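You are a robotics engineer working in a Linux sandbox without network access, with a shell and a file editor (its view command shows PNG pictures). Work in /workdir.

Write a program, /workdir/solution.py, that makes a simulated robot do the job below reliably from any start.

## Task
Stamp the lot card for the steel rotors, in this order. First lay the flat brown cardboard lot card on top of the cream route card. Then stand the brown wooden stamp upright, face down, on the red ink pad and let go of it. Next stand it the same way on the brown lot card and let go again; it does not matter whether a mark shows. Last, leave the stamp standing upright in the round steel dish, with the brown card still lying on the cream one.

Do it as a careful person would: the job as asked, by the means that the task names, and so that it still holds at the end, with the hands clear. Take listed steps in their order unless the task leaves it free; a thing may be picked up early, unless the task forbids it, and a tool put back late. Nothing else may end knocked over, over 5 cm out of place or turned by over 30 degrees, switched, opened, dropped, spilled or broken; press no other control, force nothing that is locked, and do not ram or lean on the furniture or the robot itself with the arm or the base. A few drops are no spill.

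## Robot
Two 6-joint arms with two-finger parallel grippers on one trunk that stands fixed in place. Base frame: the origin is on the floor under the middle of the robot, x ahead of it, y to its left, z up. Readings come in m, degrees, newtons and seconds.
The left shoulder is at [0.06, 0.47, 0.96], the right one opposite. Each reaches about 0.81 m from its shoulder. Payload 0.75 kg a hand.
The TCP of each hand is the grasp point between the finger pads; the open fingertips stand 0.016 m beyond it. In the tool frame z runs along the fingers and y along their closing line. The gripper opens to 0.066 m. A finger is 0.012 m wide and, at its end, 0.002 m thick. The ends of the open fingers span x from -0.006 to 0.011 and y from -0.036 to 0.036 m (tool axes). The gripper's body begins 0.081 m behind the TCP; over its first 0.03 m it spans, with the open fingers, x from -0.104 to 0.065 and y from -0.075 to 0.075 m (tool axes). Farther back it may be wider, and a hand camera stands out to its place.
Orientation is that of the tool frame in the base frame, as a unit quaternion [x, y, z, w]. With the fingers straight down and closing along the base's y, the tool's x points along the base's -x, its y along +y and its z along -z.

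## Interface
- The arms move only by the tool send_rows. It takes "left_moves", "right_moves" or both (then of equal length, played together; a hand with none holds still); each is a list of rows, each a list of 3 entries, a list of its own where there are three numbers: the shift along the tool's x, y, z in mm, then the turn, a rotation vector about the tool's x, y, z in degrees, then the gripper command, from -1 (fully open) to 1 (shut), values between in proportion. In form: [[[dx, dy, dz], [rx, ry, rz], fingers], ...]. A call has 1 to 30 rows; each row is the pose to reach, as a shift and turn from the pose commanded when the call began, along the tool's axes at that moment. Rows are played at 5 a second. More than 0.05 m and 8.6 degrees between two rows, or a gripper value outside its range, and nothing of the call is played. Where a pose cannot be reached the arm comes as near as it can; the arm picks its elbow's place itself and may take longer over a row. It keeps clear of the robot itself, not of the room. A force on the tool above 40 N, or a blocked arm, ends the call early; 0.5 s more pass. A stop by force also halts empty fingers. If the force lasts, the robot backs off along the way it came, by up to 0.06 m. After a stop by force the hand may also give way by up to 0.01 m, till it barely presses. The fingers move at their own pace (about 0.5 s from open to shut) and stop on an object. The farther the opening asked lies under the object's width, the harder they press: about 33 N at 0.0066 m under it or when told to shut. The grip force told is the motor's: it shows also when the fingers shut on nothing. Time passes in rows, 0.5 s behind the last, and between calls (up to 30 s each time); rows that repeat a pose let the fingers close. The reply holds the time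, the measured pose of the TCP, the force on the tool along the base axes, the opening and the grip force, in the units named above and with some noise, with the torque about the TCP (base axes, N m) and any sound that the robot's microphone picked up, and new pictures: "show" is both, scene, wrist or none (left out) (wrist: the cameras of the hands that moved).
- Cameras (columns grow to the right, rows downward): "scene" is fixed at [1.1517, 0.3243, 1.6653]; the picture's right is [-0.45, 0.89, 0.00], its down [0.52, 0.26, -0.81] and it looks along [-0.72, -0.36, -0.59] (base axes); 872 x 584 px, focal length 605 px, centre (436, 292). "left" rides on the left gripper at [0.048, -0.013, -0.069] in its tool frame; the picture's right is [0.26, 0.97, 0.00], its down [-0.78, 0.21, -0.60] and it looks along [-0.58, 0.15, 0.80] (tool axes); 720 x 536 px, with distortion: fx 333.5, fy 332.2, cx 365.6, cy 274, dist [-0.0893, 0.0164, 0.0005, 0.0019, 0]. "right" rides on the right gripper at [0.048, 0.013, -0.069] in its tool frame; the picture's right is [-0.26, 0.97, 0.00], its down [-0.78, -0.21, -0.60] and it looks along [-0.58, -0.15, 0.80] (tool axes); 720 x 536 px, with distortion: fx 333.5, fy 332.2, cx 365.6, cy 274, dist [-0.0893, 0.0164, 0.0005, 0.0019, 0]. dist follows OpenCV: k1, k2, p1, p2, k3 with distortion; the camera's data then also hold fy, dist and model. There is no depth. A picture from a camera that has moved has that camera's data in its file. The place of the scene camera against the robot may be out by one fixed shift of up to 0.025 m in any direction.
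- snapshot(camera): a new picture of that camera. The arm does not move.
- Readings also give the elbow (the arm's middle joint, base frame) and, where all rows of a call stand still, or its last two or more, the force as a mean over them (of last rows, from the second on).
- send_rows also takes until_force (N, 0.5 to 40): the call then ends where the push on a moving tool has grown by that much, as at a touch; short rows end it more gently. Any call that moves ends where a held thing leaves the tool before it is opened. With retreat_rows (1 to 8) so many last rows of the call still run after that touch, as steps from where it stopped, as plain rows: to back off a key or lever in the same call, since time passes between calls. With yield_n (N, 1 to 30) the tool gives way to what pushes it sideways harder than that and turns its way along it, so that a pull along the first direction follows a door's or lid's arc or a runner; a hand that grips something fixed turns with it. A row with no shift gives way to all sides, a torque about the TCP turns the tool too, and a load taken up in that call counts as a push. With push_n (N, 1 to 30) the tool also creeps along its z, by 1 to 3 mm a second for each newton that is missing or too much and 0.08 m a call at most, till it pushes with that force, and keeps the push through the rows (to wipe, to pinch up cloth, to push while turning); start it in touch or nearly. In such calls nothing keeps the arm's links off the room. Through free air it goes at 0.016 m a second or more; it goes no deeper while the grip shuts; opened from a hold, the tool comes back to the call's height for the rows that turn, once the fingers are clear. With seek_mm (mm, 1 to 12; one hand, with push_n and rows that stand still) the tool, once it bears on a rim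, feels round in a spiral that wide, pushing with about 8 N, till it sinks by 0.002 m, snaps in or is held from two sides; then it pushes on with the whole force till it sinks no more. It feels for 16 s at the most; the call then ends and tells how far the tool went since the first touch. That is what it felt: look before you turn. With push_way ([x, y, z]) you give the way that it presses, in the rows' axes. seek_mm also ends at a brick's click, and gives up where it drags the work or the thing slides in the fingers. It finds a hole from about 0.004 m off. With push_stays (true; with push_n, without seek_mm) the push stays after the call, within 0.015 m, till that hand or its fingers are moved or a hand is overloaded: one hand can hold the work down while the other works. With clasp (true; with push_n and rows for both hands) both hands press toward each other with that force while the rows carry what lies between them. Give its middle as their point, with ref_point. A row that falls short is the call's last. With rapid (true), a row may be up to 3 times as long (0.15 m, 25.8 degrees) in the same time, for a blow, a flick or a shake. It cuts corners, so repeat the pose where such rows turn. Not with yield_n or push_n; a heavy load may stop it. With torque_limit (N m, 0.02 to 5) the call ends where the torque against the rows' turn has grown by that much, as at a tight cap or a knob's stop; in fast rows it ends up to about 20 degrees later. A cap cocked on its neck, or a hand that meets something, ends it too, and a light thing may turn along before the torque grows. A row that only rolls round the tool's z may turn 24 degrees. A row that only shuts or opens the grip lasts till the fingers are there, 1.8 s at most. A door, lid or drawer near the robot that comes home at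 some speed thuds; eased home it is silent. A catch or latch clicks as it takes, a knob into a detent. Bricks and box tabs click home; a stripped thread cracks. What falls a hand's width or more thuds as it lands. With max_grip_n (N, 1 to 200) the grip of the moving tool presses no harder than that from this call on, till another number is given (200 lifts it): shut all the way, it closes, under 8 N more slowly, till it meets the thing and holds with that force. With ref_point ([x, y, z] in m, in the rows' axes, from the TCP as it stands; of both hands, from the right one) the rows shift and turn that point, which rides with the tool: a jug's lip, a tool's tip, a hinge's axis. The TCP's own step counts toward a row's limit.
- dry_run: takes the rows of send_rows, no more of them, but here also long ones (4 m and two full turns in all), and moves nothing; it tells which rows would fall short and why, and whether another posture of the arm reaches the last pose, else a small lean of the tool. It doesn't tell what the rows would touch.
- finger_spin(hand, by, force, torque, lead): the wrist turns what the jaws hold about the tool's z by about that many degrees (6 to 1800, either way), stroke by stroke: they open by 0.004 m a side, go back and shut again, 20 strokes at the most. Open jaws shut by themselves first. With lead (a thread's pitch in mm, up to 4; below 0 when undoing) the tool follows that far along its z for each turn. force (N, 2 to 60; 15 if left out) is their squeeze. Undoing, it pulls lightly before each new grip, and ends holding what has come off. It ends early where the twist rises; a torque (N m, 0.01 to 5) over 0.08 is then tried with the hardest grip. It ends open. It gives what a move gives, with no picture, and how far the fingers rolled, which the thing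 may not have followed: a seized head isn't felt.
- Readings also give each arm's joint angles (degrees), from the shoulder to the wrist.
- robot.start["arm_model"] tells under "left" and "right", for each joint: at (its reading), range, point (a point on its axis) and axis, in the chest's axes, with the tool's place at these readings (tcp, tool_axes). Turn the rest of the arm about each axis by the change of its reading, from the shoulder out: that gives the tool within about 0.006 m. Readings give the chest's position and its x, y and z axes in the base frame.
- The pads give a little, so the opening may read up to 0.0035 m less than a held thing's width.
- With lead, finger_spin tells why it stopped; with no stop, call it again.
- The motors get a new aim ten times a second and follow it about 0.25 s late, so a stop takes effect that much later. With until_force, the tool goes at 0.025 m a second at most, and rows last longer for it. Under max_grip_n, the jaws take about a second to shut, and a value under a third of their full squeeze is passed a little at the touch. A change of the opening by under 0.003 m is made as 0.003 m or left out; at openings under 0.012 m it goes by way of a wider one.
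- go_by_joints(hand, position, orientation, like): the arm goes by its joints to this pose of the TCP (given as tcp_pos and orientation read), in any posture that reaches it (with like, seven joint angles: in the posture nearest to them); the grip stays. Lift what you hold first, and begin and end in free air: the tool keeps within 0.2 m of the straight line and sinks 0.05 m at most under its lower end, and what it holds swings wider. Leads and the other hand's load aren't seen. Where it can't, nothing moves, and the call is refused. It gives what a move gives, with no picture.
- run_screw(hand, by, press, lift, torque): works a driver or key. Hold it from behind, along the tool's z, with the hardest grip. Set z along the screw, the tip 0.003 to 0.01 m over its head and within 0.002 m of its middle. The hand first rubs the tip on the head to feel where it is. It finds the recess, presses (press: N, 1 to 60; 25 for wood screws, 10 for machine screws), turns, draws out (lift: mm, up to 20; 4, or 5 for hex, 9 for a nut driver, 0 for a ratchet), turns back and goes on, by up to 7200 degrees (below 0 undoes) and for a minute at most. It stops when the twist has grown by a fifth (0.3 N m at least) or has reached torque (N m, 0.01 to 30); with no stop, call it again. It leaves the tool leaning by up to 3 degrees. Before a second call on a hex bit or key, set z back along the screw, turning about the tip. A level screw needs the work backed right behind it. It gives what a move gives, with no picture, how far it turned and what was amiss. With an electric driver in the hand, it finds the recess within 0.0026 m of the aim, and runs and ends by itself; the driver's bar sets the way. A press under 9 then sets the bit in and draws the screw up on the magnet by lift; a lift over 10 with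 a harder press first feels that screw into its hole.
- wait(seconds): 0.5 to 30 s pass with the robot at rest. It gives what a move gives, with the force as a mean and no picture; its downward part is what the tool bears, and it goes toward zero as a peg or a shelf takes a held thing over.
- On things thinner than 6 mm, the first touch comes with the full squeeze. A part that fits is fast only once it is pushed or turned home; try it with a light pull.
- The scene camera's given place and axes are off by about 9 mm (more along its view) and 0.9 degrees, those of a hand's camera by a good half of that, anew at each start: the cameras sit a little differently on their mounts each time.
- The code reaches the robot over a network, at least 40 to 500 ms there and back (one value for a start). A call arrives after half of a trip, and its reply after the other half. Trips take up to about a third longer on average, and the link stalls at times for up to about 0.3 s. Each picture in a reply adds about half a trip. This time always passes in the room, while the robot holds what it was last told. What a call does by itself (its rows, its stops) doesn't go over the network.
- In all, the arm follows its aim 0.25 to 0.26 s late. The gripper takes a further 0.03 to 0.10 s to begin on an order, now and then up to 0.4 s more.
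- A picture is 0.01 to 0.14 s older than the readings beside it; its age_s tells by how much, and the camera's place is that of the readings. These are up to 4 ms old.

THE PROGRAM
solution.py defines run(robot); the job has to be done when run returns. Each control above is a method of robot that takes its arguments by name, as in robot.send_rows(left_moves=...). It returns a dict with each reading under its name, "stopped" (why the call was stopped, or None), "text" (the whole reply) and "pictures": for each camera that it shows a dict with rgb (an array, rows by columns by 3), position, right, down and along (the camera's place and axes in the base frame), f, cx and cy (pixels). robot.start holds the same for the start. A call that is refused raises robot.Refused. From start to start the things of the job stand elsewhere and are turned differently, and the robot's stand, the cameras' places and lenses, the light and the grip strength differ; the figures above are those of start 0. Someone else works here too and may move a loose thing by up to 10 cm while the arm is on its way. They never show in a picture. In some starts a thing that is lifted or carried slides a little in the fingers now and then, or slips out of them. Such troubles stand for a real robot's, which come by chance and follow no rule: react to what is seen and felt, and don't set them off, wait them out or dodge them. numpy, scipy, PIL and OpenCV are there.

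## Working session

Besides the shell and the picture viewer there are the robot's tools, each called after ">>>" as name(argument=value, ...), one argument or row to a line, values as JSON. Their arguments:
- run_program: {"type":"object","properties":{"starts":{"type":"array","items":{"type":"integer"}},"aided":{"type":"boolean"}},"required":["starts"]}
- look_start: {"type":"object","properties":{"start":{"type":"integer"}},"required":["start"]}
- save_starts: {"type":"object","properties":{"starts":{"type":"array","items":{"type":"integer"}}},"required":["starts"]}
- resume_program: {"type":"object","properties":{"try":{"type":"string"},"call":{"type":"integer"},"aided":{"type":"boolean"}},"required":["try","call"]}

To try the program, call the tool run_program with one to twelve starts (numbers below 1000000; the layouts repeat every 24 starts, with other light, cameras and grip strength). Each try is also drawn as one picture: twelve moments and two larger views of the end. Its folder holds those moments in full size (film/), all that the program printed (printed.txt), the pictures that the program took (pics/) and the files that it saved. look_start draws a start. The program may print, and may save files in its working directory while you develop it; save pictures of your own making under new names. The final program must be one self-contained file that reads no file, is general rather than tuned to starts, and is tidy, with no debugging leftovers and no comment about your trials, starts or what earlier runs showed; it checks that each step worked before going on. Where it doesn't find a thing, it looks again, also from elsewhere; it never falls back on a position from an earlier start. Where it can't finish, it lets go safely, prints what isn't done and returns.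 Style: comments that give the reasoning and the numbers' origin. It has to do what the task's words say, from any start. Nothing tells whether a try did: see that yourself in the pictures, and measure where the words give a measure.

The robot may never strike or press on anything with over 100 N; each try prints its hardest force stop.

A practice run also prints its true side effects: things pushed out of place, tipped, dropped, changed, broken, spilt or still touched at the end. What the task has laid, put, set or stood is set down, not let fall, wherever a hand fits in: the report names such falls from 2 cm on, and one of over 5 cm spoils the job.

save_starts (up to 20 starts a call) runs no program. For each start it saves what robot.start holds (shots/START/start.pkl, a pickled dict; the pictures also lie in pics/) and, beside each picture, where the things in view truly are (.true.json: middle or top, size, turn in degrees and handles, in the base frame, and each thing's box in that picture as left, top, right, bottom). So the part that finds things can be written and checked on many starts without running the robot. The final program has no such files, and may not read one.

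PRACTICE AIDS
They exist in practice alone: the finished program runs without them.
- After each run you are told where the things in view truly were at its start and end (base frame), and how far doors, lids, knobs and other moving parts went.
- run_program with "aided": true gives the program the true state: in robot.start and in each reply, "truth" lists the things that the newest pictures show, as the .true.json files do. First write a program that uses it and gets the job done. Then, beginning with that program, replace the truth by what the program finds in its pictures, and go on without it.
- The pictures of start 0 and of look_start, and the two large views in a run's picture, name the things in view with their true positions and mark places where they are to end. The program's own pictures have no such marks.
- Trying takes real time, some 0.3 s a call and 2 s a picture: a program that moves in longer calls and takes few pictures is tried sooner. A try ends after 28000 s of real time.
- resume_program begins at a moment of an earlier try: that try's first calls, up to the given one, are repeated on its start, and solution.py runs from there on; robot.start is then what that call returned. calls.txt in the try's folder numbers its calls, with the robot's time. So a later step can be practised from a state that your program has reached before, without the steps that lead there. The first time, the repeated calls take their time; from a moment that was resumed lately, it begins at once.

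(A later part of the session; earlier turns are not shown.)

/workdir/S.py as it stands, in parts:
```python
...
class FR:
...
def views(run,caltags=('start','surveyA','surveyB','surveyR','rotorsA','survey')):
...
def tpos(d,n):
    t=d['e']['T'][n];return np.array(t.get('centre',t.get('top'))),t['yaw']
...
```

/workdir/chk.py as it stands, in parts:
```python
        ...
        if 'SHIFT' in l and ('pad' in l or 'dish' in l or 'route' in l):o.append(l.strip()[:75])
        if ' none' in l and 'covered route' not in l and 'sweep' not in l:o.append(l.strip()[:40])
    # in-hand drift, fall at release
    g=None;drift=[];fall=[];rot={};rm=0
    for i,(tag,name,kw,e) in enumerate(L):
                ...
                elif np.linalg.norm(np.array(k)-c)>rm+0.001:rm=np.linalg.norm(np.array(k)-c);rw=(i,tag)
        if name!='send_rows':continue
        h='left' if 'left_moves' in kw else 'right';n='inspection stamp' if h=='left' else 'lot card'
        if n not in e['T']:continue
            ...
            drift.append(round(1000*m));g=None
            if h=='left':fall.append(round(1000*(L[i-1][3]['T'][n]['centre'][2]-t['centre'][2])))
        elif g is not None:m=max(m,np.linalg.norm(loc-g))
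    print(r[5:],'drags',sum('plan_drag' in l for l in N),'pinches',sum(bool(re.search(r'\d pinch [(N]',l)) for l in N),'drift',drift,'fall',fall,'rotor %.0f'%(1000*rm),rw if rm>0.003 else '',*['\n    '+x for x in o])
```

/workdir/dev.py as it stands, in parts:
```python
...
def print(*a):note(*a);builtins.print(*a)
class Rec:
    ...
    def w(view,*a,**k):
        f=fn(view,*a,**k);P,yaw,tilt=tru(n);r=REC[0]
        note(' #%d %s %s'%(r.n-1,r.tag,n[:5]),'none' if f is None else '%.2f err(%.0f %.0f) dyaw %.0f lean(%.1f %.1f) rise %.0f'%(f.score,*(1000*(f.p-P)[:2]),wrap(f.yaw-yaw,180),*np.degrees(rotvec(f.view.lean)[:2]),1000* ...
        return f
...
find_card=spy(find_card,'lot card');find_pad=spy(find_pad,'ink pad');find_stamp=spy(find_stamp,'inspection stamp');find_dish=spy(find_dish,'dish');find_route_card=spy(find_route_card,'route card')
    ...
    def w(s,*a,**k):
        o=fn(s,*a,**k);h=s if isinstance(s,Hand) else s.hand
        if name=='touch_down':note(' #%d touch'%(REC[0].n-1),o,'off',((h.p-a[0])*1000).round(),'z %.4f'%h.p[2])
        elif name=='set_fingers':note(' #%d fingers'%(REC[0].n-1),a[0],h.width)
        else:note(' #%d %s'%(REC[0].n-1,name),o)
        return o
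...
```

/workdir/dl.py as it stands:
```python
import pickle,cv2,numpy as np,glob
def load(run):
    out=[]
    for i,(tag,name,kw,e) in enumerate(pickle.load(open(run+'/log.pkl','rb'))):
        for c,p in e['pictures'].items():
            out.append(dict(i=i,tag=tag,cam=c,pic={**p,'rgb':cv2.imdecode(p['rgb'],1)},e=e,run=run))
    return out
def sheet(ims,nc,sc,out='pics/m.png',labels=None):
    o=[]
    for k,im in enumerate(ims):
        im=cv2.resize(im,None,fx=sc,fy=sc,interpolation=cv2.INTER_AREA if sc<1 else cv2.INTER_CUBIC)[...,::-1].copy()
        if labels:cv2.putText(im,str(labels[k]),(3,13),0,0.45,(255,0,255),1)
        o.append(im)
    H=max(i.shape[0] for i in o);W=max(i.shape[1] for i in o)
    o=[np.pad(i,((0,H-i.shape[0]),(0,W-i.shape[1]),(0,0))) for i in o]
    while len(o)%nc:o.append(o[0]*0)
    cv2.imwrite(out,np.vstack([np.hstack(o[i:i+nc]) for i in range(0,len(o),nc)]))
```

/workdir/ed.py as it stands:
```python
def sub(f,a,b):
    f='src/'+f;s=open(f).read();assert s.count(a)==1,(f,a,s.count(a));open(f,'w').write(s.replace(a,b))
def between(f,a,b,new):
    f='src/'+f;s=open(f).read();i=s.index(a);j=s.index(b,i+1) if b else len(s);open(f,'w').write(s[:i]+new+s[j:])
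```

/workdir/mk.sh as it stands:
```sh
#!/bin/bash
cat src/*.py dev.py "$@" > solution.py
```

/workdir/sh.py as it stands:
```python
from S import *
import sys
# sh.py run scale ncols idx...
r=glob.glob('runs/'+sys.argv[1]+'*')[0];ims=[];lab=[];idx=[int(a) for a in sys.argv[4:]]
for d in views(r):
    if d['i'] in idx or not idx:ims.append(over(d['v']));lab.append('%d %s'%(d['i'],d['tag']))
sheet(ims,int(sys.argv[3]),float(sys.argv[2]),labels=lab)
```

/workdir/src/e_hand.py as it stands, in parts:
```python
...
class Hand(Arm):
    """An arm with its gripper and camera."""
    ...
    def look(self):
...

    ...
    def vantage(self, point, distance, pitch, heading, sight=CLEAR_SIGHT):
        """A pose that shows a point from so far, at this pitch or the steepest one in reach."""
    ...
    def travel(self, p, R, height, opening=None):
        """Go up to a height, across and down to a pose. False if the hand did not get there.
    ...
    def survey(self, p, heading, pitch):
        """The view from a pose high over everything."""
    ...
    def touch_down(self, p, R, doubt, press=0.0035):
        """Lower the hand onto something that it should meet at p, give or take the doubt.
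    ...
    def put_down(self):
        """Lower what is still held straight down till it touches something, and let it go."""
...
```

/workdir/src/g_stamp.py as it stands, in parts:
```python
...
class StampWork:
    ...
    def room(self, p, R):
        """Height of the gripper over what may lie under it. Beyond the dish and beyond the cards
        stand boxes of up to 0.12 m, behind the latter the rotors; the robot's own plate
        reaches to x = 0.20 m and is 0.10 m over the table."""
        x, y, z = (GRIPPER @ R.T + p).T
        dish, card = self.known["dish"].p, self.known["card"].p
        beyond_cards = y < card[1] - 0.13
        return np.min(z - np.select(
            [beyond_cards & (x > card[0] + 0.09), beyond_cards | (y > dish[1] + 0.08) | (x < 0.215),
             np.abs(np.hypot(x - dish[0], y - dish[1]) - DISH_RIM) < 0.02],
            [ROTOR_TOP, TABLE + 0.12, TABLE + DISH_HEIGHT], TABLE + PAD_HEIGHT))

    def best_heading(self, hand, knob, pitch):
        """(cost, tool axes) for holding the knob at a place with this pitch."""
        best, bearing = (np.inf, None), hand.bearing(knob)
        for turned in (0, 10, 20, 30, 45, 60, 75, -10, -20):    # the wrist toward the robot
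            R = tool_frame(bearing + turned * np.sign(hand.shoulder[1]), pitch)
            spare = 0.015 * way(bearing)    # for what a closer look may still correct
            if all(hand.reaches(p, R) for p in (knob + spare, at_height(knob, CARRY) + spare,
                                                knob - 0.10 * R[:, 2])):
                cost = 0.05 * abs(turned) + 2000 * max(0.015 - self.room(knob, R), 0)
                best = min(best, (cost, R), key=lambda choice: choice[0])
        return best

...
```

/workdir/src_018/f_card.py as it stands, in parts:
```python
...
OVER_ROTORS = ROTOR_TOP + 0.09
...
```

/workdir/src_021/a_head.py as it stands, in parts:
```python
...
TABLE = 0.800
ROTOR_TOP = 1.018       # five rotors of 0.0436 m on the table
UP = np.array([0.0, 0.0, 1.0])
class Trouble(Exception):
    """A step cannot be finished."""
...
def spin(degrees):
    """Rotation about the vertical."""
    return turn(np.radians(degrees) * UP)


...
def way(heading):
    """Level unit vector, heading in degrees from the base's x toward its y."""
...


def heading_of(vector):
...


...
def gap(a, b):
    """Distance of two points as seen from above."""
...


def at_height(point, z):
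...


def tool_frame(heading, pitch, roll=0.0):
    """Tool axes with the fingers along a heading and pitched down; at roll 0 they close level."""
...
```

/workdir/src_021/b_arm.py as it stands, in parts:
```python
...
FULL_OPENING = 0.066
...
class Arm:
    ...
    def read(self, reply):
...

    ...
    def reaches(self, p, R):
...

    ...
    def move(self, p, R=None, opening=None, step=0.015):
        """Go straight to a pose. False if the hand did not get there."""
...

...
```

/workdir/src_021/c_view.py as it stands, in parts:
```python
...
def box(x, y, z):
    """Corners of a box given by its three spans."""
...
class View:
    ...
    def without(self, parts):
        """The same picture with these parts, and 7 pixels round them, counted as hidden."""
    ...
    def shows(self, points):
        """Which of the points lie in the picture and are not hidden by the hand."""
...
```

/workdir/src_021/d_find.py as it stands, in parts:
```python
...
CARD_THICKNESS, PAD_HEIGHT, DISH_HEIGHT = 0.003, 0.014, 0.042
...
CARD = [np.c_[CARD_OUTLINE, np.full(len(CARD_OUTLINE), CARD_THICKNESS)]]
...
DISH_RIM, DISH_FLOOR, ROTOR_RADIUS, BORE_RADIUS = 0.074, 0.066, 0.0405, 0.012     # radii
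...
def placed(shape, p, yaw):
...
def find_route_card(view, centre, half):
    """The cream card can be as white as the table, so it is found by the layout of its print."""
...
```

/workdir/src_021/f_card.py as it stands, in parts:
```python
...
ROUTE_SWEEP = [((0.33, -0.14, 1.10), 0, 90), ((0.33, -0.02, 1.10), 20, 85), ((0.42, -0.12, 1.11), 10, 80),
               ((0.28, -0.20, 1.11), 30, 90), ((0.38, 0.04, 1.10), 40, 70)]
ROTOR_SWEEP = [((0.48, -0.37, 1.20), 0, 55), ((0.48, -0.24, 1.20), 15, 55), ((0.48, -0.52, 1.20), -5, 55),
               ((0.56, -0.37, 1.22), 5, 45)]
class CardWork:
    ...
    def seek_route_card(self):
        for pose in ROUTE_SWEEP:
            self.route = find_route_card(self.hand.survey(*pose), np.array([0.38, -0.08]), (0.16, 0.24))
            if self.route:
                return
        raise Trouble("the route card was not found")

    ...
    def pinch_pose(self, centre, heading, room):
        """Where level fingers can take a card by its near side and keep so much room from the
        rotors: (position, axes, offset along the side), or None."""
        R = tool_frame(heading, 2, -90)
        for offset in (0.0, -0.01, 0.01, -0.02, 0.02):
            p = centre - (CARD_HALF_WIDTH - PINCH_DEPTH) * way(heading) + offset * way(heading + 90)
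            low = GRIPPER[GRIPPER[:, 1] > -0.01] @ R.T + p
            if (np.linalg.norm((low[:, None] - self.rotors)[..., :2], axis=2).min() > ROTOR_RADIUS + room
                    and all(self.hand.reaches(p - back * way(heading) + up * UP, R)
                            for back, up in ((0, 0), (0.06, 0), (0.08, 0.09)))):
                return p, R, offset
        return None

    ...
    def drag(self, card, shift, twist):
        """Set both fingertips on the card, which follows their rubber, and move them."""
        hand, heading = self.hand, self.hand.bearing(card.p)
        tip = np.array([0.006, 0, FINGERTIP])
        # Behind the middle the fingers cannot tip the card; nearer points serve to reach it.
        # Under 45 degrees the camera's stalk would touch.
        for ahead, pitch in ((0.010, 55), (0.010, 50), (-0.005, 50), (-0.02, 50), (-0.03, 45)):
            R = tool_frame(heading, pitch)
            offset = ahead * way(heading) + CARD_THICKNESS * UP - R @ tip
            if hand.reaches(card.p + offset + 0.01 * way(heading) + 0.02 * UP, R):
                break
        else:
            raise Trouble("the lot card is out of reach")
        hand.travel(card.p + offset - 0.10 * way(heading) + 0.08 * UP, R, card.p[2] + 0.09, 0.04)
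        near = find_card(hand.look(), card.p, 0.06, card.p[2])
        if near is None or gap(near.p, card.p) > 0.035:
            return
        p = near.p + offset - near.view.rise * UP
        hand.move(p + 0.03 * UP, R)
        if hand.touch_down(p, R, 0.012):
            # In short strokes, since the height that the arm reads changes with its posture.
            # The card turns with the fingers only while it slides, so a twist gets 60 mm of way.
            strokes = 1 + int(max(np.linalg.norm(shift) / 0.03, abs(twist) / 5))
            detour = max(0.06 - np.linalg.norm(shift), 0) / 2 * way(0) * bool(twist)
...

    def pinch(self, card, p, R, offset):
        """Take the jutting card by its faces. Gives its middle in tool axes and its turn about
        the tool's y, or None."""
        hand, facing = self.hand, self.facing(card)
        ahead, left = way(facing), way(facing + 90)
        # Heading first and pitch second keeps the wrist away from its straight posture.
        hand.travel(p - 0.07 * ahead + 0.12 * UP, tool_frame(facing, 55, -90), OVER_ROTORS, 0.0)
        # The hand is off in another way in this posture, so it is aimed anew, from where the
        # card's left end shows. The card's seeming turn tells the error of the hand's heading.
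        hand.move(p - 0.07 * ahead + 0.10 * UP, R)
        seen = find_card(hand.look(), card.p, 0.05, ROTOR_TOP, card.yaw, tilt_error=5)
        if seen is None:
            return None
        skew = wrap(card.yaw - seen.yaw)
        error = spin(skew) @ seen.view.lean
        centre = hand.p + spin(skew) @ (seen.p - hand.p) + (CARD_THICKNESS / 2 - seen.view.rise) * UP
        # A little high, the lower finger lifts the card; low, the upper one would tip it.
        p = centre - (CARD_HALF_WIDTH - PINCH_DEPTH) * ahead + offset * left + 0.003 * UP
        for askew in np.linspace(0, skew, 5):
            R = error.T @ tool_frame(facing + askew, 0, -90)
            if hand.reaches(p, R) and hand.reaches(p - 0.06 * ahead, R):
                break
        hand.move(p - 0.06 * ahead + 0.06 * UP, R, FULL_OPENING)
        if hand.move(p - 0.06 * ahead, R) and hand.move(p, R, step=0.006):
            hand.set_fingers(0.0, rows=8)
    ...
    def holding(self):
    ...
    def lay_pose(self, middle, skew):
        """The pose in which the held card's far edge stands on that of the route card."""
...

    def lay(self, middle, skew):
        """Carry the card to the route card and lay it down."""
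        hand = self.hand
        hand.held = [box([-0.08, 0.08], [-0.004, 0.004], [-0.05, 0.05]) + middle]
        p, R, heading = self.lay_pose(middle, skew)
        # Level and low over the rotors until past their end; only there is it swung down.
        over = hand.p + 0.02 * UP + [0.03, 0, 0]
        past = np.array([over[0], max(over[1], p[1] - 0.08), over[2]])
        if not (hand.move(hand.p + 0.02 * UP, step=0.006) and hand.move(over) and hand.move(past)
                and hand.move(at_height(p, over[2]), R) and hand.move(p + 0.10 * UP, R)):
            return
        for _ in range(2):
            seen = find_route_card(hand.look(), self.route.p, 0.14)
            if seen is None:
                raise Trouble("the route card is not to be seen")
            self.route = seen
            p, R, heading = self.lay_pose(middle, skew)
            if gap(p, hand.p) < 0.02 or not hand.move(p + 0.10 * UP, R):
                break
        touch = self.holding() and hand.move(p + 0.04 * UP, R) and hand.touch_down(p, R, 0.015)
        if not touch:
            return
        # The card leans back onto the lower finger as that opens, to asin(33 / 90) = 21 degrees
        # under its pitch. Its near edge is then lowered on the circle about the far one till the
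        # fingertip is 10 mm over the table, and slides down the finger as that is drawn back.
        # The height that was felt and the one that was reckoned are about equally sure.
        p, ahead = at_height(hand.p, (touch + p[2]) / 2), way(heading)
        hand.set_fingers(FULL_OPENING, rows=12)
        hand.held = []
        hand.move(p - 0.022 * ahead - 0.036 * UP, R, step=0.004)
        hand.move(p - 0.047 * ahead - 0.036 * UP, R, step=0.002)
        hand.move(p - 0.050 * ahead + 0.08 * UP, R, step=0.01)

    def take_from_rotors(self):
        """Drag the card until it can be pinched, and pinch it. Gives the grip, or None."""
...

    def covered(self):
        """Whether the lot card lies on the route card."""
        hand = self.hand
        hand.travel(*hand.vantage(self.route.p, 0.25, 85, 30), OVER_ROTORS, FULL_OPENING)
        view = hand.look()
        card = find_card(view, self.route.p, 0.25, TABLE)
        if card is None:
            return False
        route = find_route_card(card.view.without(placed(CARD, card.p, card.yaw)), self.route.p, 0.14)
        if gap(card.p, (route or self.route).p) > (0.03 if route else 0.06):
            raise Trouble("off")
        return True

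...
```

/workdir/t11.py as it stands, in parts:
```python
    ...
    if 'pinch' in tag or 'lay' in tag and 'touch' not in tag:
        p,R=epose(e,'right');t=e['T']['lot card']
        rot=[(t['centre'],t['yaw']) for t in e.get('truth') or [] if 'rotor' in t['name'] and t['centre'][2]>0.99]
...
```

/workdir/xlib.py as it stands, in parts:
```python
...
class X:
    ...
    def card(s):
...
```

```bash
cd /workdir && python3 - <<'E'
from ed import *
sub('g_stamp.py','''        for turned in (0, 10, 20, 30, 45, 60, 75, -10, -20):    # the wrist toward the robot
''','''        for turned in (0, 10, 20, 30, 45, 60, 75, -10, -20, -30, -45):  # the wrist toward the robot
''')
sub('g_stamp.py','''            [beyond_cards & (x > card[0] + 0.09), beyond_cards | (y > dish[1] + 0.08) | (x < 0.215),
             np.abs(np.hypot(x - dish[0], y - dish[1]) - DISH_RIM) < 0.02],
            [ROTOR_TOP, TABLE + 0.12, TABLE + DISH_HEIGHT], TABLE + PAD_HEIGHT))''','''            [beyond_cards & (x > card[0] + 0.09), beyond_cards | (y > dish[1] + 0.08), x < 0.215,
             np.abs(np.hypot(x - dish[0], y - dish[1]) - DISH_RIM) < 0.02],
            [ROTOR_TOP, TABLE + 0.12, TABLE + 0.10, TABLE + DISH_HEIGHT], TABLE + PAD_HEIGHT))''')
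E
python3 t12.py | grep -E "^(12|13|15|22|23|6|14|16) "; python3 chk.py 020_start15 020_start13 024; python3 sh.py 020_start15 0.5 4 $(grep "take inspe" runs/020_start15/notes.txt | head -3 | sed 's/ #\([0-9]*\).*/\1/')
```

```text
6 l -18.7 p65 h-61,-46 r14,38 | l -19.5 p65 h-46,-62 r38,27 | l -17.2 p65 h-62,10 r27,38
12 l -22.5 p75 h-62,-53 r21,38 | r -22.5 p75 h53,50 r38,27 | l -14.2 p55 h-64,5 r28,39
13 l -14.2 p85 h-27,-40 r10,39 | l -25.5 p85 h-40,-57 r39,28 | l -25.5 p85 h-57,-30 r28,27
14 l -19.5 p65 h-56,-41 r24,38 | l  -1.5 p40 h-31,-62 r32,29 | r -14.0 p50 h24,64 r28,39
15 l  15.5 p75 h-10,-43 r-2,38 | l -22.5 p75 h-43,-57 r38,27 | l -25.5 p85 h-57,-22 r28,27
16 r -22.5 p75 h54,43 r24,38 | r -22.5 p75 h43,44 r38,27 | l   0.2 p40 h-62,8 r29,30
22 l -20.0 p70 h-79,-46 r20,38 | l -19.5 p65 h-46,-62 r38,27 | l -18.0 p65 h-62,0 r27,38
23 r -20.5 p70 h75,45 r20,38 | r -21.0 p70 h45,50 r38,27 | l -14.2 p55 h-64,4 r28,39
020_start13 drags 2 pinches 1 drift [8, 3, 2, 4] fall [0, 0, 0] rotor 0 
020_start15 drags 2 pinches 1 drift [9, 15, 3, 4] fall [1, 1, 0] rotor 0 
024_start1022 drags 2 pinches 1 drift [32, 3, 14, 340] fall [1, 1] rotor 28 (45, 'lay/move')
024_start16 drags 2 pinches 1 drift [18, 101, 196] fall [] rotor 0 
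024_start600014 drags 2 pinches 1 drift [31, 3, 14, 314] fall [3, 1] rotor 4 (43, 'lay/move')
024_start92023 drags 2 pinches 6 drift [7, 2, 4, 7] fall [0, 0, 0] rotor 2  
    #38 pinch lot c none true [ 0.506 -0.334 
    #43 pinch lot c none true [ 0.506 -0.334 
    #48 pinch lot c none true [ 0.506 -0.334 
    #53 pinch lot c none true [ 0.506 -0.334 
    #58 pinch lot c none true [ 0.506 -0.334
```

```bash
cd /workdir && grep "pinch\|study" runs/024_start92023/notes.txt | cut -c1-140; python3 sh.py 024_start92023 0.7 2 38 63
```

```text
 #7 study lot c 0.98 err(-2 -5) dyaw -37 lean(1.3 1.6) rise -1 true [ 0.659 -0.354  1.02 ] -90.0 0
 #22 study lot c 0.93 err(-1 -5) dyaw -37 lean(1.3 1.6) rise -1 true [ 0.541 -0.335  1.02 ] -83.0 0
 #35 study lot c 0.93 err(1 -8) dyaw -37 lean(0.5 1.1) rise -2 true [ 0.506 -0.334  1.02 ] -82.0 0
 #38 pinch lot c none true [ 0.506 -0.334  1.02 ] -82.0 0
 #38 pinch None
 #40 study lot c 0.95 err(1 -8) dyaw -37 lean(0.5 1.1) rise -1 true [ 0.506 -0.334  1.02 ] -82.0 0
 #43 pinch lot c none true [ 0.506 -0.334  1.02 ] -82.0 0
 #43 pinch None
 #45 study lot c 0.94 err(1 -8) dyaw -37 lean(0.5 1.3) rise -0 true [ 0.506 -0.334  1.02 ] -82.0 0
 #48 pinch lot c none true [ 0.506 -0.334  1.02 ] -82.0 0
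 #48 pinch None
 #50 study lot c 0.92 err(2 -8) dyaw -37 lean(0.4 1.0) rise -2 true [ 0.506 -0.334  1.02 ] -82.0 0
 #53 pinch lot c none true [ 0.506 -0.334  1.02 ] -82.0 0
 #53 pinch None
 #55 study lot c 0.93 err(1 -8) dyaw -37 lean(0.5 1.2) rise -1 true [ 0.506 -0.334  1.02 ] -82.0 0
 #58 pinch lot c none true [ 0.506 -0.334  1.02 ] -82.0 0
 #58 pinch None
 #60 study lot c 0.94 err(1 -8) dyaw -37 lean(0.5 1.1) rise -1 true [ 0.506 -0.334  1.02 ] -82.0 0
 #63 pinch lot c 0.50 err(-7 4) dyaw -36 lean(0.3 3.2) rise 2 true [ 0.506 -0.334  1.02 ] -82.0 0
 #67 pinch (array([-0.007 ,  0.    ,  0.0328]), np.float64(0.0))
```

View /workdir/pics/m.png

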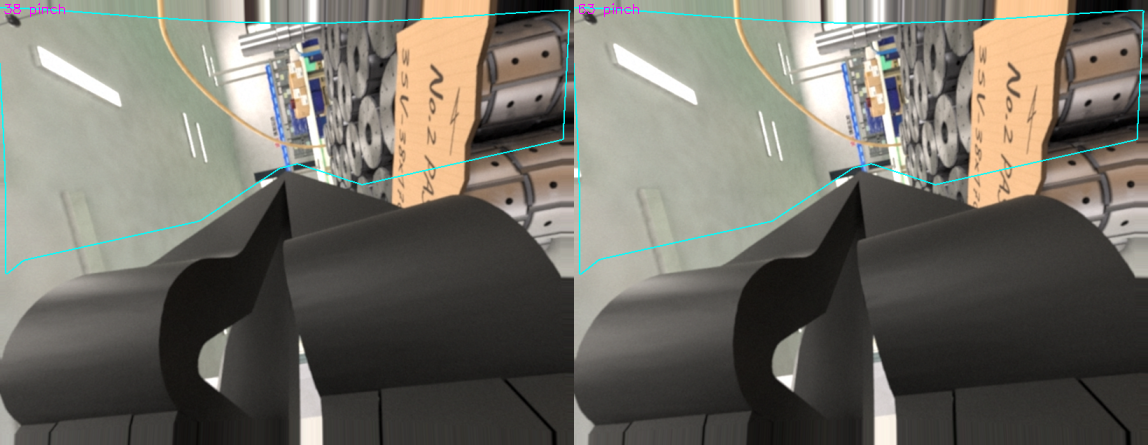

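```bash
cd /workdir && grep -h "pinch lot" runs/019*/notes.txt runs/02[01]*/notes.txt runs/024*/notes.txt | awk '{printf "%s %s%s | ", $5,$6,$7}'; echo; cat > t13.py <<'E'
from S import *
d=[d for d in views('runs/024_start92023') if d['i']==38][0];v=d['v'];h=Hand(FR,'right')
P,yaw=tpos(d,'lot card');f=find_card(v,at_height(P,ROTOR_TOP),0.05,ROTOR_TOP,yaw-37)
facing=heading_of(d['R'][:,2]);print(facing,d['p'],P)
ahead,left=way(facing),way(facing+90)
p=at_height(P,ROTOR_TOP)-0.033*ahead
O=np.vstack([np.linspace(a,b,10) for a,b in zip(CARD[0],np.roll(CARD[0],1,0))]);w=np.repeat(np.linalg.norm(CARD[0]-np.roll(CARD[0],1,0),axis=1),10)
O=O@spin(yaw-37).T+at_height(P,ROTOR_TOP)
for pitch in(2,12):
  R=tool_frame(facing,pitch,-90)
  for back in(0.07,0.09,0.11):
    for up in(0.10,0.12):
        print(pitch,back,up,[('%.2f'%((v.shows((O-q)@R@d['R'].T+d['p'])*w).sum()/w.sum())+('' if h.reaches(q,R) else 'x')) for q in(p-back*ahead+up*UP+s*left for s in(-0.02,0,0.02,0.04,0.06))])
E
python3 t13.py
```

```text
0.82 err(011) | 0.93 err(-918) | 0.82 err(-88) | 0.75 err(-74) | 0.96 err(-412) | 0.84 err(-512) | 0.74 err(17) | 0.80 err(-5-8) | 0.95 err(-510) | 0.80 err(-80) | 0.81 err(-418) | 0.75 err(-9-10) | 0.91 err(1-12) | 0.86 err(-310) | 0.97 err(500-225) | 0.93 err(501-231) | 0.74 err(505-244) | 0.77 err(493-394) | 0.85 err(553-365) | 0.96 err(561-407) | 0.73 err(496-225) | 0.88 err(505-446) | 0.51 err(507-323) | 0.86 err(824) | 0.88 err(-11-1) | 0.94 err(228) | none true[ | none true[ | none true[ | none true[ | none true[ | 0.50 err(-74) | 
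-29.114248480944088 [ 0.4107 -0.3029  1.1152] [ 0.506 -0.334  1.02 ]
2 0.07 0.1 ['0.38', '0.41', '0.44', '0.48', '0.40']
2 0.07 0.12 ['0.37', '0.41', '0.43', '0.47', '0.39']
2 0.09 0.1 ['0.44', '0.48', '0.52', '0.49', '0.41']
2 0.09 0.12 ['0.43', '0.48', '0.51', '0.49', '0.39']
2 0.11 0.1 ['0.51', '0.54', '0.60', '0.52', '0.43']
2 0.11 0.12 ['0.51', '0.54', '0.57', '0.49', '0.40']
12 0.07 0.1 ['0.44', '0.50', '0.54', '0.52', '0.43']
12 0.07 0.12 ['0.42', '0.48', '0.52', '0.51', '0.43']
12 0.09 0.1 ['0.51', '0.55', '0.59', '0.52', '0.44']
12 0.09 0.12 ['0.52', '0.55', '0.60', '0.51', '0.43']
12 0.11 0.1 ['0.59', '0.63', '0.61', '0.53', '0.46']
12 0.11 0.12 ['0.59', '0.64', '0.60', '0.52', '0.44']
```

```bash
cd /workdir && python3 - <<'E'
from ed import *
sub('f_card.py','''        # The hand is off in another way in this posture, so it is aimed anew, from where the
        # card's left end shows. The card's seeming turn tells the error of the hand's heading.
        hand.move(p - 0.07 * ahead + 0.10 * UP, R)
        seen = find_card(hand.look(), card.p, 0.05, ROTOR_TOP, card.yaw, tilt_error=5)
        if seen is None:
            return None
''','''        # The hand is off in another way in this posture, so it is aimed anew, from where the
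        # card's left end shows. The card's seeming turn tells the error of the hand's heading.
        for back, pitch in ((0.09, 8), (0.12, 15)):
            hand.move(p - back * ahead + (0.02 - offset) * left + 0.10 * UP, tool_frame(facing, pitch, -90))
            seen = find_card(hand.look(), card.p, 0.05, ROTOR_TOP, card.yaw, tilt_error=5)
            if seen:
                break
        else:
            return None
''')
sub('f_card.py','    def pinch(self, card, p, R, offset):','    def pinch(self, card, p, offset):')
sub('f_card.py','return p, R, offset','return p, offset')
sub('f_card.py','(position, axes, offset along the side)','(position, offset along the side)')
between('f_card.py','        # Behind the middle the fingers','        near = find_card','''        # Behind the middle the fingers cannot tip the card; nearer points serve to reach it.
        # Under 45 degrees the camera's stalk would touch; down on the table the hand stands steep.
        on_rotors = ((0.010, 55), (0.010, 50), (-0.005, 50), (-0.02, 50), (-0.03, 45))
        for ahead, pitch in on_rotors if card.p[2] == ROTOR_TOP else ((0, 80), (0, 65), (-0.02, 50)):
            R = tool_frame(heading, pitch)
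            offset = ahead * way(heading) + CARD_THICKNESS * UP - R @ tip
            if hand.reaches(card.p + offset + 0.01 * way(heading) + 0.02 * UP, R):
                break
        else:
            raise Trouble("the lot card is out of reach")
        hand.travel(card.p + offset - 0.11 * R[:, 2] - 0.02 * way(heading), R, card.p[2] + 0.09, 0.04)
''')
between('f_card.py','    def lay(self','        # The card leans back','''    def lay(self, middle, skew):
        """Carry the card to the route card and lay it down."""
        hand = self.hand
        hand.held = [box([-0.08, 0.08], [-0.004, 0.004], [-0.05, 0.05]) + middle]
        # Level, and just high enough for the lower finger, until past the rotors' end; only there
        # is the card swung down.
        over = hand.p + [0.01, 0, 0.035]
        past = np.array([over[0], max(over[1], self.route.p[1] - 0.10), over[2]])
        hand.move(at_height(hand.p, over[2]), step=0.006)
        hand.move(over)
        hand.move(past)
        for attempt in range(3):
            p, R, heading = self.lay_pose(middle, skew)
            if not (self.holding() and hand.travel(p + 0.10 * UP, R, hand.p[2])):
                continue
            seen = find_route_card(hand.look(), self.route.p, 0.14)
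            self.route = seen or self.route
            if seen and gap(self.lay_pose(middle, skew)[0], p) < 0.02:
                break
            if not seen and attempt == 0:
                self.seek_route_card()
        p, R, heading = self.lay_pose(middle, skew)
        if not (self.holding() and hand.move(p + 0.04 * UP, R)):
            return hand.put_down()
        touch = hand.touch_down(p, R, 0.015) or p[2]
''')
between('f_card.py','    def covered(self)',None,'''    def seek_on_table(self):
        """The lot card if it lies on the table. The route card is seen anew if enough of it shows."""
        hand, guess = self.hand, self.route.p
        for pose in ROUTE_SWEEP:
            hand.travel(*hand.vantage(guess, 0.25, 85, 30), OVER_ROTORS, FULL_OPENING)
            card = find_card(hand.look(), guess, 0.2, TABLE)
            if card:
                view = card.view.without(placed(CARD, card.p, card.yaw))
                self.route = find_route_card(view, self.route.p, 0.14) or self.route
                return card
            card = find_card(hand.survey(*pose), *TABLE_PART, TABLE, tilt_error=1)
            guess = card.p if card else guess
        return None

    def cover_route_card(self):
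        """Bring the lot card onto the route card from wherever it lies, till it is seen there.
        Within 35 mm of that one's middle, more than half of it lies on it."""
        on_table = self.route is not None
        if not on_table:
            self.seek_route_card()
        for _ in range(7):
            card = self.seek_on_table() if on_table else None
            if card is None:
                grip = self.take_from_rotors()
                if grip:
                    self.lay(*grip)
                elif on_table:
                    raise Trouble("the lot card was not found")
                on_table = True
            elif gap(card.p, self.route.p) > 0.035:
                self.drag(card, self.route.p - card.p, 0)
            else:
                return
        raise Trouble("the lot card would not go onto the route card")


''')
sub('f_card.py','np.array([0.38, -0.08]), (0.16, 0.24))','*TABLE_PART)')
sub('f_card.py','''ROTOR_SWEEP = ''','''TABLE_PART = np.array([0.38, -0.08]), (0.16, 0.24)      # middle and half size of what that covers
ROTOR_SWEEP = ''')
s=open('chk.py').read()
s=s.replace("n='inspection stamp' if h=='left' else 'lot card'","n='inspection stamp' if laid else 'lot card'").replace("g=None;drift=[]","laid=False;g=None;drift=[]").replace("        if name!='send_rows':continue","        laid=laid or 'sweep' in tag\n        if name!='send_rows':continue").replace("if h=='left':fall","if laid:fall").replace("'covered route'","'seek_on_table route'")
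s=s.replace("    print(r[5:],","    T=L[-1][3]['T'];off=((np.array(T['lot card']['centre'])-T['route card']['centre'])[:2]*1000).round() if 'route card' in T else ''\n    print(r[5:],off,")
open('chk.py','w').write(s)
E
sed -n '/def take_from_rotors/,/def seek_on_table/p' src/f_card.py; ./mk.sh; python3 -c "import solution"
```

```text
    def take_from_rotors(self):
        """Drag the card until it can be pinched, and pinch it. Gives the grip, or None."""
        card = None
        for _ in range(10):
            card = card or self.seek_on_rotors()
            if card is None:
                return None
            card = self.study(card.p)
            if card is None:
                continue
            pose = self.pinch_pose(card.p, self.facing(card), 0.010)
            if pose:
                grip = self.pinch(card, *pose)
                if grip:
                    return grip
                continue
            # A long drag stops 25 mm short, to be looked at again before the edge. The card turns
            # by about half of what the hand does.
            shift, twist = self.plan_drag(card)
            length = np.linalg.norm(shift)
            shift = shift * (1 - 0.025 / length if length > 0.05 else 1)
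            self.drag(card, shift, np.clip(2 * twist, -30, 30))
            card = card._replace(p=card.p + shift)
        raise Trouble("the lot card could not be taken from the rotors")

    def seek_on_table(self):
```

>>> run_program(
  starts=[92023,16,1022,19,23,15],
  aided=true,
)

```text
start 92023: the program ran to its end; ended at 227 s after 113 calls; force stops 7, the hardest at 44 N; side effects: none; picture: runs/025_start92023/film.png
truly, at the start (base frame, m): lot card middle [0.659, -0.354, 1.02], turned -90.0 degrees; route card middle [0.35, -0.085, 0.8], turned -84.0 degrees; inspection stamp middle [0.339, 0.074, 0.835], turned 31.0 degrees; ink pad middle [0.497, 0.065, 0.807], turned -167.0 degrees; dish top [0.386, 0.234, 0.814], turned 62.0 degrees; shipping box middle [0.35, 0.43, 0.855], turned -90.0 degrees; large rotor middle [0.532, -0.622, 0.997], turned -85.0 degrees; large rotor middle [0.536, -0.539, 0.997], turned -72.0 degrees; large rotor middle [0.532, -0.622, 0.953], turned -81.0 degrees; large rotor middle [0.537, -0.539, 0.953], turned -56.0 degrees; large rotor middle [0.532, -0.622, 0.909], turned -70.0 degrees; large rotor middle [0.529, -0.456, 0.997], turned -82.0 degrees; bronze bush middle [0.37, -0.552, 0.814], turned -90.0 degrees; bronze bush middle [0.303, -0.502, 0.814], turned -90.0 degrees; scored bush middle [0.275, -0.482, 0.814], turned -90.0 degrees; large rotor middle [0.617, -0.626, 0.997], turned -78.0 degrees
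truly, at the end (base frame, m): lot card middle [0.515, -0.335, 1.02], turned -92.0 degrees; route card middle [0.35, -0.085, 0.8], turned -84.0 degrees; inspection stamp middle [0.339, 0.074, 0.835], turned 31.0 degrees; ink pad middle [0.497, 0.065, 0.807], turned -167.0 degrees; dish top [0.386, 0.234, 0.814], turned 62.0 degrees; large rotor middle [0.529, -0.456, 0.997], turned -82.0 degrees; large rotor middle [0.538, -0.377, 0.997], turned -61.0 degrees; large rotor middle [0.536, -0.539, 0.997], turned -72.0 degrees; large rotor middle [0.53, -0.456, 0.953], turned -72.0 degrees; large rotor middle [0.535, -0.295, 0.997], turned -70.0 degrees; large rotor middle [0.537, -0.373, 0.953], turned -89.0 degrees; shipping box middle [0.35, 0.43, 0.855], turned -90.0 degrees; large rotor middle [0.537, -0.539, 0.953], turned -56.0 degrees; open carton middle [0.36, -0.422, 0.861], turned -90.0 degrees; large rotor middle [0.532, -0.622, 0.997], turned -85.0 degrees; large rotor middle [0.53, -0.456, 0.909], turned -69.0 degrees
  STOP 50 pinch/move stopped in row 10 (right hand): the force on the tool passed its limit at 40 N (the readings are from after the stop); the commanded pose is now the measured one
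  STOP 60 pinch/move stopped in row 10 (right hand): the force on the tool passed its limit at 40 N (the readings are from after the stop); the commanded pose is now the measured one
  STOP 70 pinch/move stopped in row 9 (right hand): the force on the tool passed its limit at 40 N (the readings are from after the stop); the commanded pose is now the measured one
  STOP 80 pinch/move stopped in row 10 (right hand): the force on the tool passed its limit at 41 N (the readings are from after the stop); the commanded pose is now the measured one
  STOP 90 pinch/move stopped in row 9 (right hand): the force on the tool passed its limit at 44 N (the readings are from after the stop); the commanded pose is now the measured one
  STOP 100 pinch/move stopped in row 9 (right hand): the force on the tool passed its limit at 44 N (the readings are from after the stop); the commanded pose is now the measured one
  STOP 110 pinch/move stopped in row 8 (right hand): the force on the tool passed its limit at 40 N (the readings are from after the stop); the commanded pose is now the measured one
Stopped: the lot card could not be taken from the rotors. Not done: the lot card laid on the route card; the stamp stood on the ink pad; the stamp stood on the lot card; the stamp left in the dish; the lot card still on the route card.

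start 16: the program ran to its end; ended at 271 s after 158 calls; force stops 0; side effects: none; picture: runs/025_start16/film.png
truly, at the start (base frame, m): lot card middle [0.709, -0.454, 1.02], turned -90.0 degrees; route card middle [0.4, -0.185, 0.8], turned -84.0 degrees; inspection stamp middle [0.383, -0.023, 0.835], turned 14.0 degrees; ink pad middle [0.493, -0.066, 0.807], turned -9.0 degrees; dish top [0.523, 0.125, 0.814], turned -89.0 degrees; shipping box middle [0.4, 0.33, 0.855], turned -90.0 degrees; scored bush middle [0.325, -0.582, 0.814], turned -90.0 degrees; bronze bush middle [0.353, -0.602, 0.814], turned -90.0 degrees; bronze bush middle [0.42, -0.652, 0.814], turned -90.0 degrees; large rotor middle [0.582, -0.722, 0.997], turned -85.0 degrees; open carton middle [0.41, -0.522, 0.861], turned -90.0 degrees; right parts cupboard door middle [0.329, 0.768, 0.92], turned to 0.0 degrees (shut 0.0, open 105.0); large rotor middle [0.586, -0.639, 0.997], turned -72.0 degrees; bronze bush middle [0.359, -0.502, 0.814], turned -90.0 degrees; bronze bush middle [0.418, -0.552, 0.814], turned -90.0 degrees; large rotor middle [0.582, -0.722, 0.953], turned -81.0 degrees
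truly, at the end (base frame, m): lot card middle [0.406, -0.173, 0.802], turned -50.0 degrees; route card middle [0.401, -0.183, 0.8], turned -84.0 degrees; inspection stamp middle [0.524, 0.099, 0.849], turned 65.0 degrees; ink pad middle [0.493, -0.066, 0.807], turned -9.0 degrees; dish top [0.523, 0.125, 0.814], turned -89.0 degrees; large rotor middle [0.572, -0.392, 0.997], turned -57.0 degrees; large rotor middle [0.587, -0.474, 0.997], turned -60.0 degrees; large rotor middle [0.579, -0.556, 0.997], turned -82.0 degrees; large rotor middle [0.572, -0.391, 0.953], turned -86.0 degrees; open carton middle [0.41, -0.522, 0.861], turned -90.0 degrees; large rotor middle [0.587, -0.473, 0.953], turned -88.0 degrees; bronze bush middle [0.359, -0.502, 0.814], turned -90.0 degrees; bronze bush middle [0.368, -0.402, 0.814], turned -90.0 degrees; large rotor middle [0.58, -0.556, 0.953], turned -72.0 degrees; shipping box middle [0.4, 0.33, 0.855], turned -90.0 degrees; bronze bush middle [0.418, -0.452, 0.814], turned -90.0 degrees
truly, parts that move: right parts cupboard door turns from 0 (shut) to 105 (open) degrees: 0 at the start, 0 to 0 on the way, 0 at the end
margin 30
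margin 30
margin 44
The job is done.

start 1022: the program ran to its end; ended at 279 s after 167 calls; force stops 0; side effects: none; picture: runs/025_start1022/film.png
truly, at the start (base frame, m): lot card middle [0.709, -0.454, 1.02], turned -90.0 degrees; route card middle [0.4, -0.185, 0.8], turned -84.0 degrees; inspection stamp middle [0.407, -0.046, 0.835], turned 64.0 degrees; ink pad middle [0.52, 0.06, 0.807], turned -55.0 degrees; dish top [0.357, 0.151, 0.814], turned -2.0 degrees; shipping box middle [0.4, 0.33, 0.855], turned -90.0 degrees; bronze bush middle [0.353, -0.602, 0.814], turned -90.0 degrees; large rotor middle [0.582, -0.722, 0.997], turned -85.0 degrees; bronze bush middle [0.42, -0.652, 0.814], turned -90.0 degrees; large rotor middle [0.586, -0.639, 0.997], turned -72.0 degrees; open carton middle [0.41, -0.522, 0.861], turned -90.0 degrees; large rotor middle [0.582, -0.722, 0.953], turned -81.0 degrees; bronze bush middle [0.359, -0.502, 0.814], turned -90.0 degrees; large rotor middle [0.579, -0.556, 0.997], turned -82.0 degrees; right parts cupboard door middle [0.329, 0.768, 0.92], turned to 0.0 degrees (shut 0.0, open 105.0); large rotor middle [0.587, -0.639, 0.953], turned -56.0 degrees
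truly, at the end (base frame, m): lot card middle [0.41, -0.185, 0.802], turned -44.0 degrees; route card middle [0.402, -0.186, 0.8], turned -84.0 degrees; inspection stamp middle [0.353, 0.143, 0.849], turned 102.0 degrees; ink pad middle [0.521, 0.059, 0.807], turned -55.0 degrees; dish top [0.357, 0.151, 0.814], turned -2.0 degrees; large rotor middle [0.572, -0.392, 0.997], turned -57.0 degrees; large rotor middle [0.587, -0.474, 0.997], turned -60.0 degrees; large rotor middle [0.579, -0.556, 0.997], turned -82.0 degrees; large rotor middle [0.572, -0.391, 0.953], turned -86.0 degrees; open carton middle [0.41, -0.522, 0.861], turned -90.0 degrees; bronze bush middle [0.359, -0.502, 0.814], turned -90.0 degrees; large rotor middle [0.587, -0.473, 0.953], turned -89.0 degrees; bronze bush middle [0.368, -0.402, 0.814], turned -90.0 degrees; shipping box middle [0.4, 0.33, 0.855], turned -90.0 degrees; large rotor middle [0.58, -0.556, 0.953], turned -72.0 degrees; bronze bush middle [0.418, -0.452, 0.814], turned -90.0 degrees
truly, parts that move: right parts cupboard door turns from 0 (shut) to 105 (open) degrees: 0 at the start, 0 to 0 on the way, 0 at the end
margin 35
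margin 29
margin 58
The job is done.

start 19: the program ran to its end; ended at 274 s after 163 calls; force stops 0; side effects: none; picture: runs/025_start19/film.png
truly, at the start (base frame, m): lot card middle [0.659, -0.454, 1.02], turned -90.0 degrees; route card middle [0.35, -0.185, 0.8], turned -84.0 degrees; inspection stamp middle [0.355, -0.083, 0.835], turned 34.0 degrees; ink pad middle [0.471, -0.079, 0.807], turned -10.0 degrees; dish top [0.381, 0.132, 0.814], turned -36.0 degrees; shipping box middle [0.35, 0.33, 0.855], turned -90.0 degrees; scored bush middle [0.276, -0.582, 0.814], turned -90.0 degrees; bronze bush middle [0.303, -0.602, 0.814], turned -90.0 degrees; large rotor middle [0.532, -0.722, 0.997], turned -85.0 degrees; large rotor middle [0.537, -0.639, 0.997], turned -72.0 degrees; bronze bush middle [0.37, -0.652, 0.814], turned -90.0 degrees; large rotor middle [0.532, -0.722, 0.953], turned -81.0 degrees; open carton middle [0.361, -0.522, 0.861], turned -90.0 degrees; large rotor middle [0.529, -0.556, 0.997], turned -82.0 degrees; large rotor middle [0.537, -0.639, 0.953], turned -56.0 degrees; bronze bush middle [0.309, -0.502, 0.814], turned -90.0 degrees
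truly, at the end (base frame, m): lot card middle [0.356, -0.185, 0.802], turned -50.0 degrees; route card middle [0.357, -0.179, 0.8], turned -84.0 degrees; inspection stamp middle [0.368, 0.119, 0.849], turned 21.0 degrees; ink pad middle [0.472, -0.078, 0.807], turned -10.0 degrees; dish top [0.381, 0.132, 0.814], turned -36.0 degrees; large rotor middle [0.522, -0.391, 0.997], turned -57.0 degrees; large rotor middle [0.537, -0.474, 0.997], turned -60.0 degrees; large rotor middle [0.529, -0.556, 0.997], turned -82.0 degrees; large rotor middle [0.522, -0.391, 0.953], turned -86.0 degrees; large rotor middle [0.537, -0.473, 0.953], turned -88.0 degrees; large rotor middle [0.53, -0.556, 0.953], turned -72.0 degrees; open carton middle [0.361, -0.522, 0.861], turned -90.0 degrees; large rotor middle [0.537, -0.639, 0.997], turned -72.0 degrees; large rotor middle [0.522, -0.392, 0.909], turned -76.0 degrees; large rotor middle [0.537, -0.473, 0.909], turned -58.0 degrees; shipping box middle [0.35, 0.33, 0.855], turned -90.0 degrees
truly, parts that move: right parts cupboard door turns from 0 (shut) to 105 (open) degrees: 0 at the start, 0 to 0 on the way, 0 at the end
margin 32
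margin 31
margin 48
The job is done.

start 23: the program ran to its end; ended at 364 s after 173 calls; force stops 0; side effects: none; picture: runs/025_start23/film.png
truly, at the start (base frame, m): lot card middle [0.659, -0.404, 1.02], turned -90.0 degrees; route card middle [0.35, -0.135, 0.8], turned -84.0 degrees; inspection stamp middle [0.281, 0.007, 0.835], turned 113.0 degrees; ink pad middle [0.477, -0.042, 0.807], turned 7.0 degrees; dish top [0.472, 0.124, 0.814], turned 17.0 degrees; shipping box middle [0.35, 0.38, 0.855], turned -90.0 degrees; large rotor middle [0.532, -0.672, 0.997], turned -85.0 degrees; bronze bush middle [0.303, -0.552, 0.814], turned -90.0 degrees; large rotor middle [0.537, -0.589, 0.997], turned -72.0 degrees; scored bush middle [0.276, -0.532, 0.814], turned -90.0 degrees; large rotor middle [0.532, -0.672, 0.953], turned -81.0 degrees; bronze bush middle [0.37, -0.602, 0.814], turned -90.0 degrees; large rotor middle [0.537, -0.589, 0.953], turned -56.0 degrees; right parts cupboard door middle [0.279, 0.818, 0.92], turned to 0.0 degrees (shut 0.0, open 105.0); large rotor middle [0.529, -0.506, 0.997], turned -82.0 degrees; large rotor middle [0.532, -0.671, 0.909], turned -70.0 degrees
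truly, at the end (base frame, m): lot card middle [0.348, -0.134, 0.802], turned -50.0 degrees; route card middle [0.354, -0.132, 0.8], turned -84.0 degrees; inspection stamp middle [0.451, 0.134, 0.849], turned -153.0 degrees; ink pad middle [0.477, -0.042, 0.807], turned 7.0 degrees; large rotor middle [0.529, -0.506, 0.997], turned -82.0 degrees; large rotor middle [0.537, -0.424, 0.997], turned -60.0 degrees; large rotor middle [0.522, -0.341, 0.997], turned -57.0 degrees; large rotor middle [0.53, -0.506, 0.953], turned -72.0 degrees; large rotor middle [0.537, -0.423, 0.953], turned -88.0 degrees; large rotor middle [0.537, -0.589, 0.997], turned -72.0 degrees; large rotor middle [0.522, -0.341, 0.953], turned -86.0 degrees; open carton middle [0.361, -0.472, 0.861], turned -90.0 degrees; shipping box middle [0.35, 0.38, 0.855], turned -90.0 degrees; large rotor middle [0.537, -0.589, 0.953], turned -56.0 degrees; large rotor middle [0.53, -0.506, 0.909], turned -69.0 degrees; large rotor middle [0.537, -0.423, 0.909], turned -58.0 degrees
truly, parts that move: right parts cupboard door turns from 0 (shut) to 105 (open) degrees: 0 at the start, 0 to 0 on the way, 0 at the end
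margin 33
margin 42
margin 42
The job is done.

start 15: the program ran to its end; ended at 307 s after 168 calls; force stops 0; side effects: none; picture: runs/025_start15/film.png
truly, at the start (base frame, m): lot card middle [0.659, -0.254, 1.02], turned -90.0 degrees; route card middle [0.35, 0.015, 0.8], turned -84.0 degrees; inspection stamp middle [0.255, 0.184, 0.835], turned -110.0 degrees; ink pad middle [0.49, 0.063, 0.807], turned -7.0 degrees; dish top [0.386, 0.338, 0.814], turned -177.0 degrees; large rotor middle [0.532, -0.522, 0.997], turned -85.0 degrees; large rotor middle [0.532, -0.522, 0.953], turned -81.0 degrees; large rotor middle [0.537, -0.439, 0.997], turned -72.0 degrees; large rotor middle [0.532, -0.521, 0.909], turned -70.0 degrees; large rotor middle [0.537, -0.439, 0.953], turned -56.0 degrees; large rotor middle [0.617, -0.526, 0.997], turned -78.0 degrees; bronze bush middle [0.37, -0.452, 0.814], turned -90.0 degrees; large rotor middle [0.532, -0.522, 0.866], turned -88.0 degrees; large rotor middle [0.529, -0.356, 0.997], turned -82.0 degrees; large rotor middle [0.537, -0.439, 0.909], turned -84.0 degrees; bronze bush middle [0.303, -0.402, 0.814], turned -90.0 degrees
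truly, at the end (base frame, m): lot card middle [0.355, 0.02, 0.802], turned -52.0 degrees; route card middle [0.354, 0.018, 0.8], turned -84.0 degrees; inspection stamp middle [0.375, 0.338, 0.849], turned -137.0 degrees; ink pad middle [0.49, 0.063, 0.807], turned -7.0 degrees; dish top [0.386, 0.338, 0.814], turned -177.0 degrees; large rotor middle [0.537, -0.439, 0.997], turned -72.0 degrees; large rotor middle [0.532, -0.522, 0.997], turned -85.0 degrees; large rotor middle [0.529, -0.356, 0.997], turned -82.0 degrees; large rotor middle [0.537, -0.439, 0.953], turned -56.0 degrees; large rotor middle [0.532, -0.522, 0.953], turned -81.0 degrees; large rotor middle [0.53, -0.356, 0.953], turned -72.0 degrees; large rotor middle [0.537, -0.274, 0.997], turned -60.0 degrees; shipping box middle [0.35, 0.53, 0.855], turned -90.0 degrees; large rotor middle [0.537, -0.439, 0.909], turned -84.0 degrees; large rotor middle [0.532, -0.521, 0.909], turned -70.0 degrees; large rotor middle [0.53, -0.356, 0.909], turned -69.0 degrees
margin 25
margin 43
margin 54
The job is done.
```

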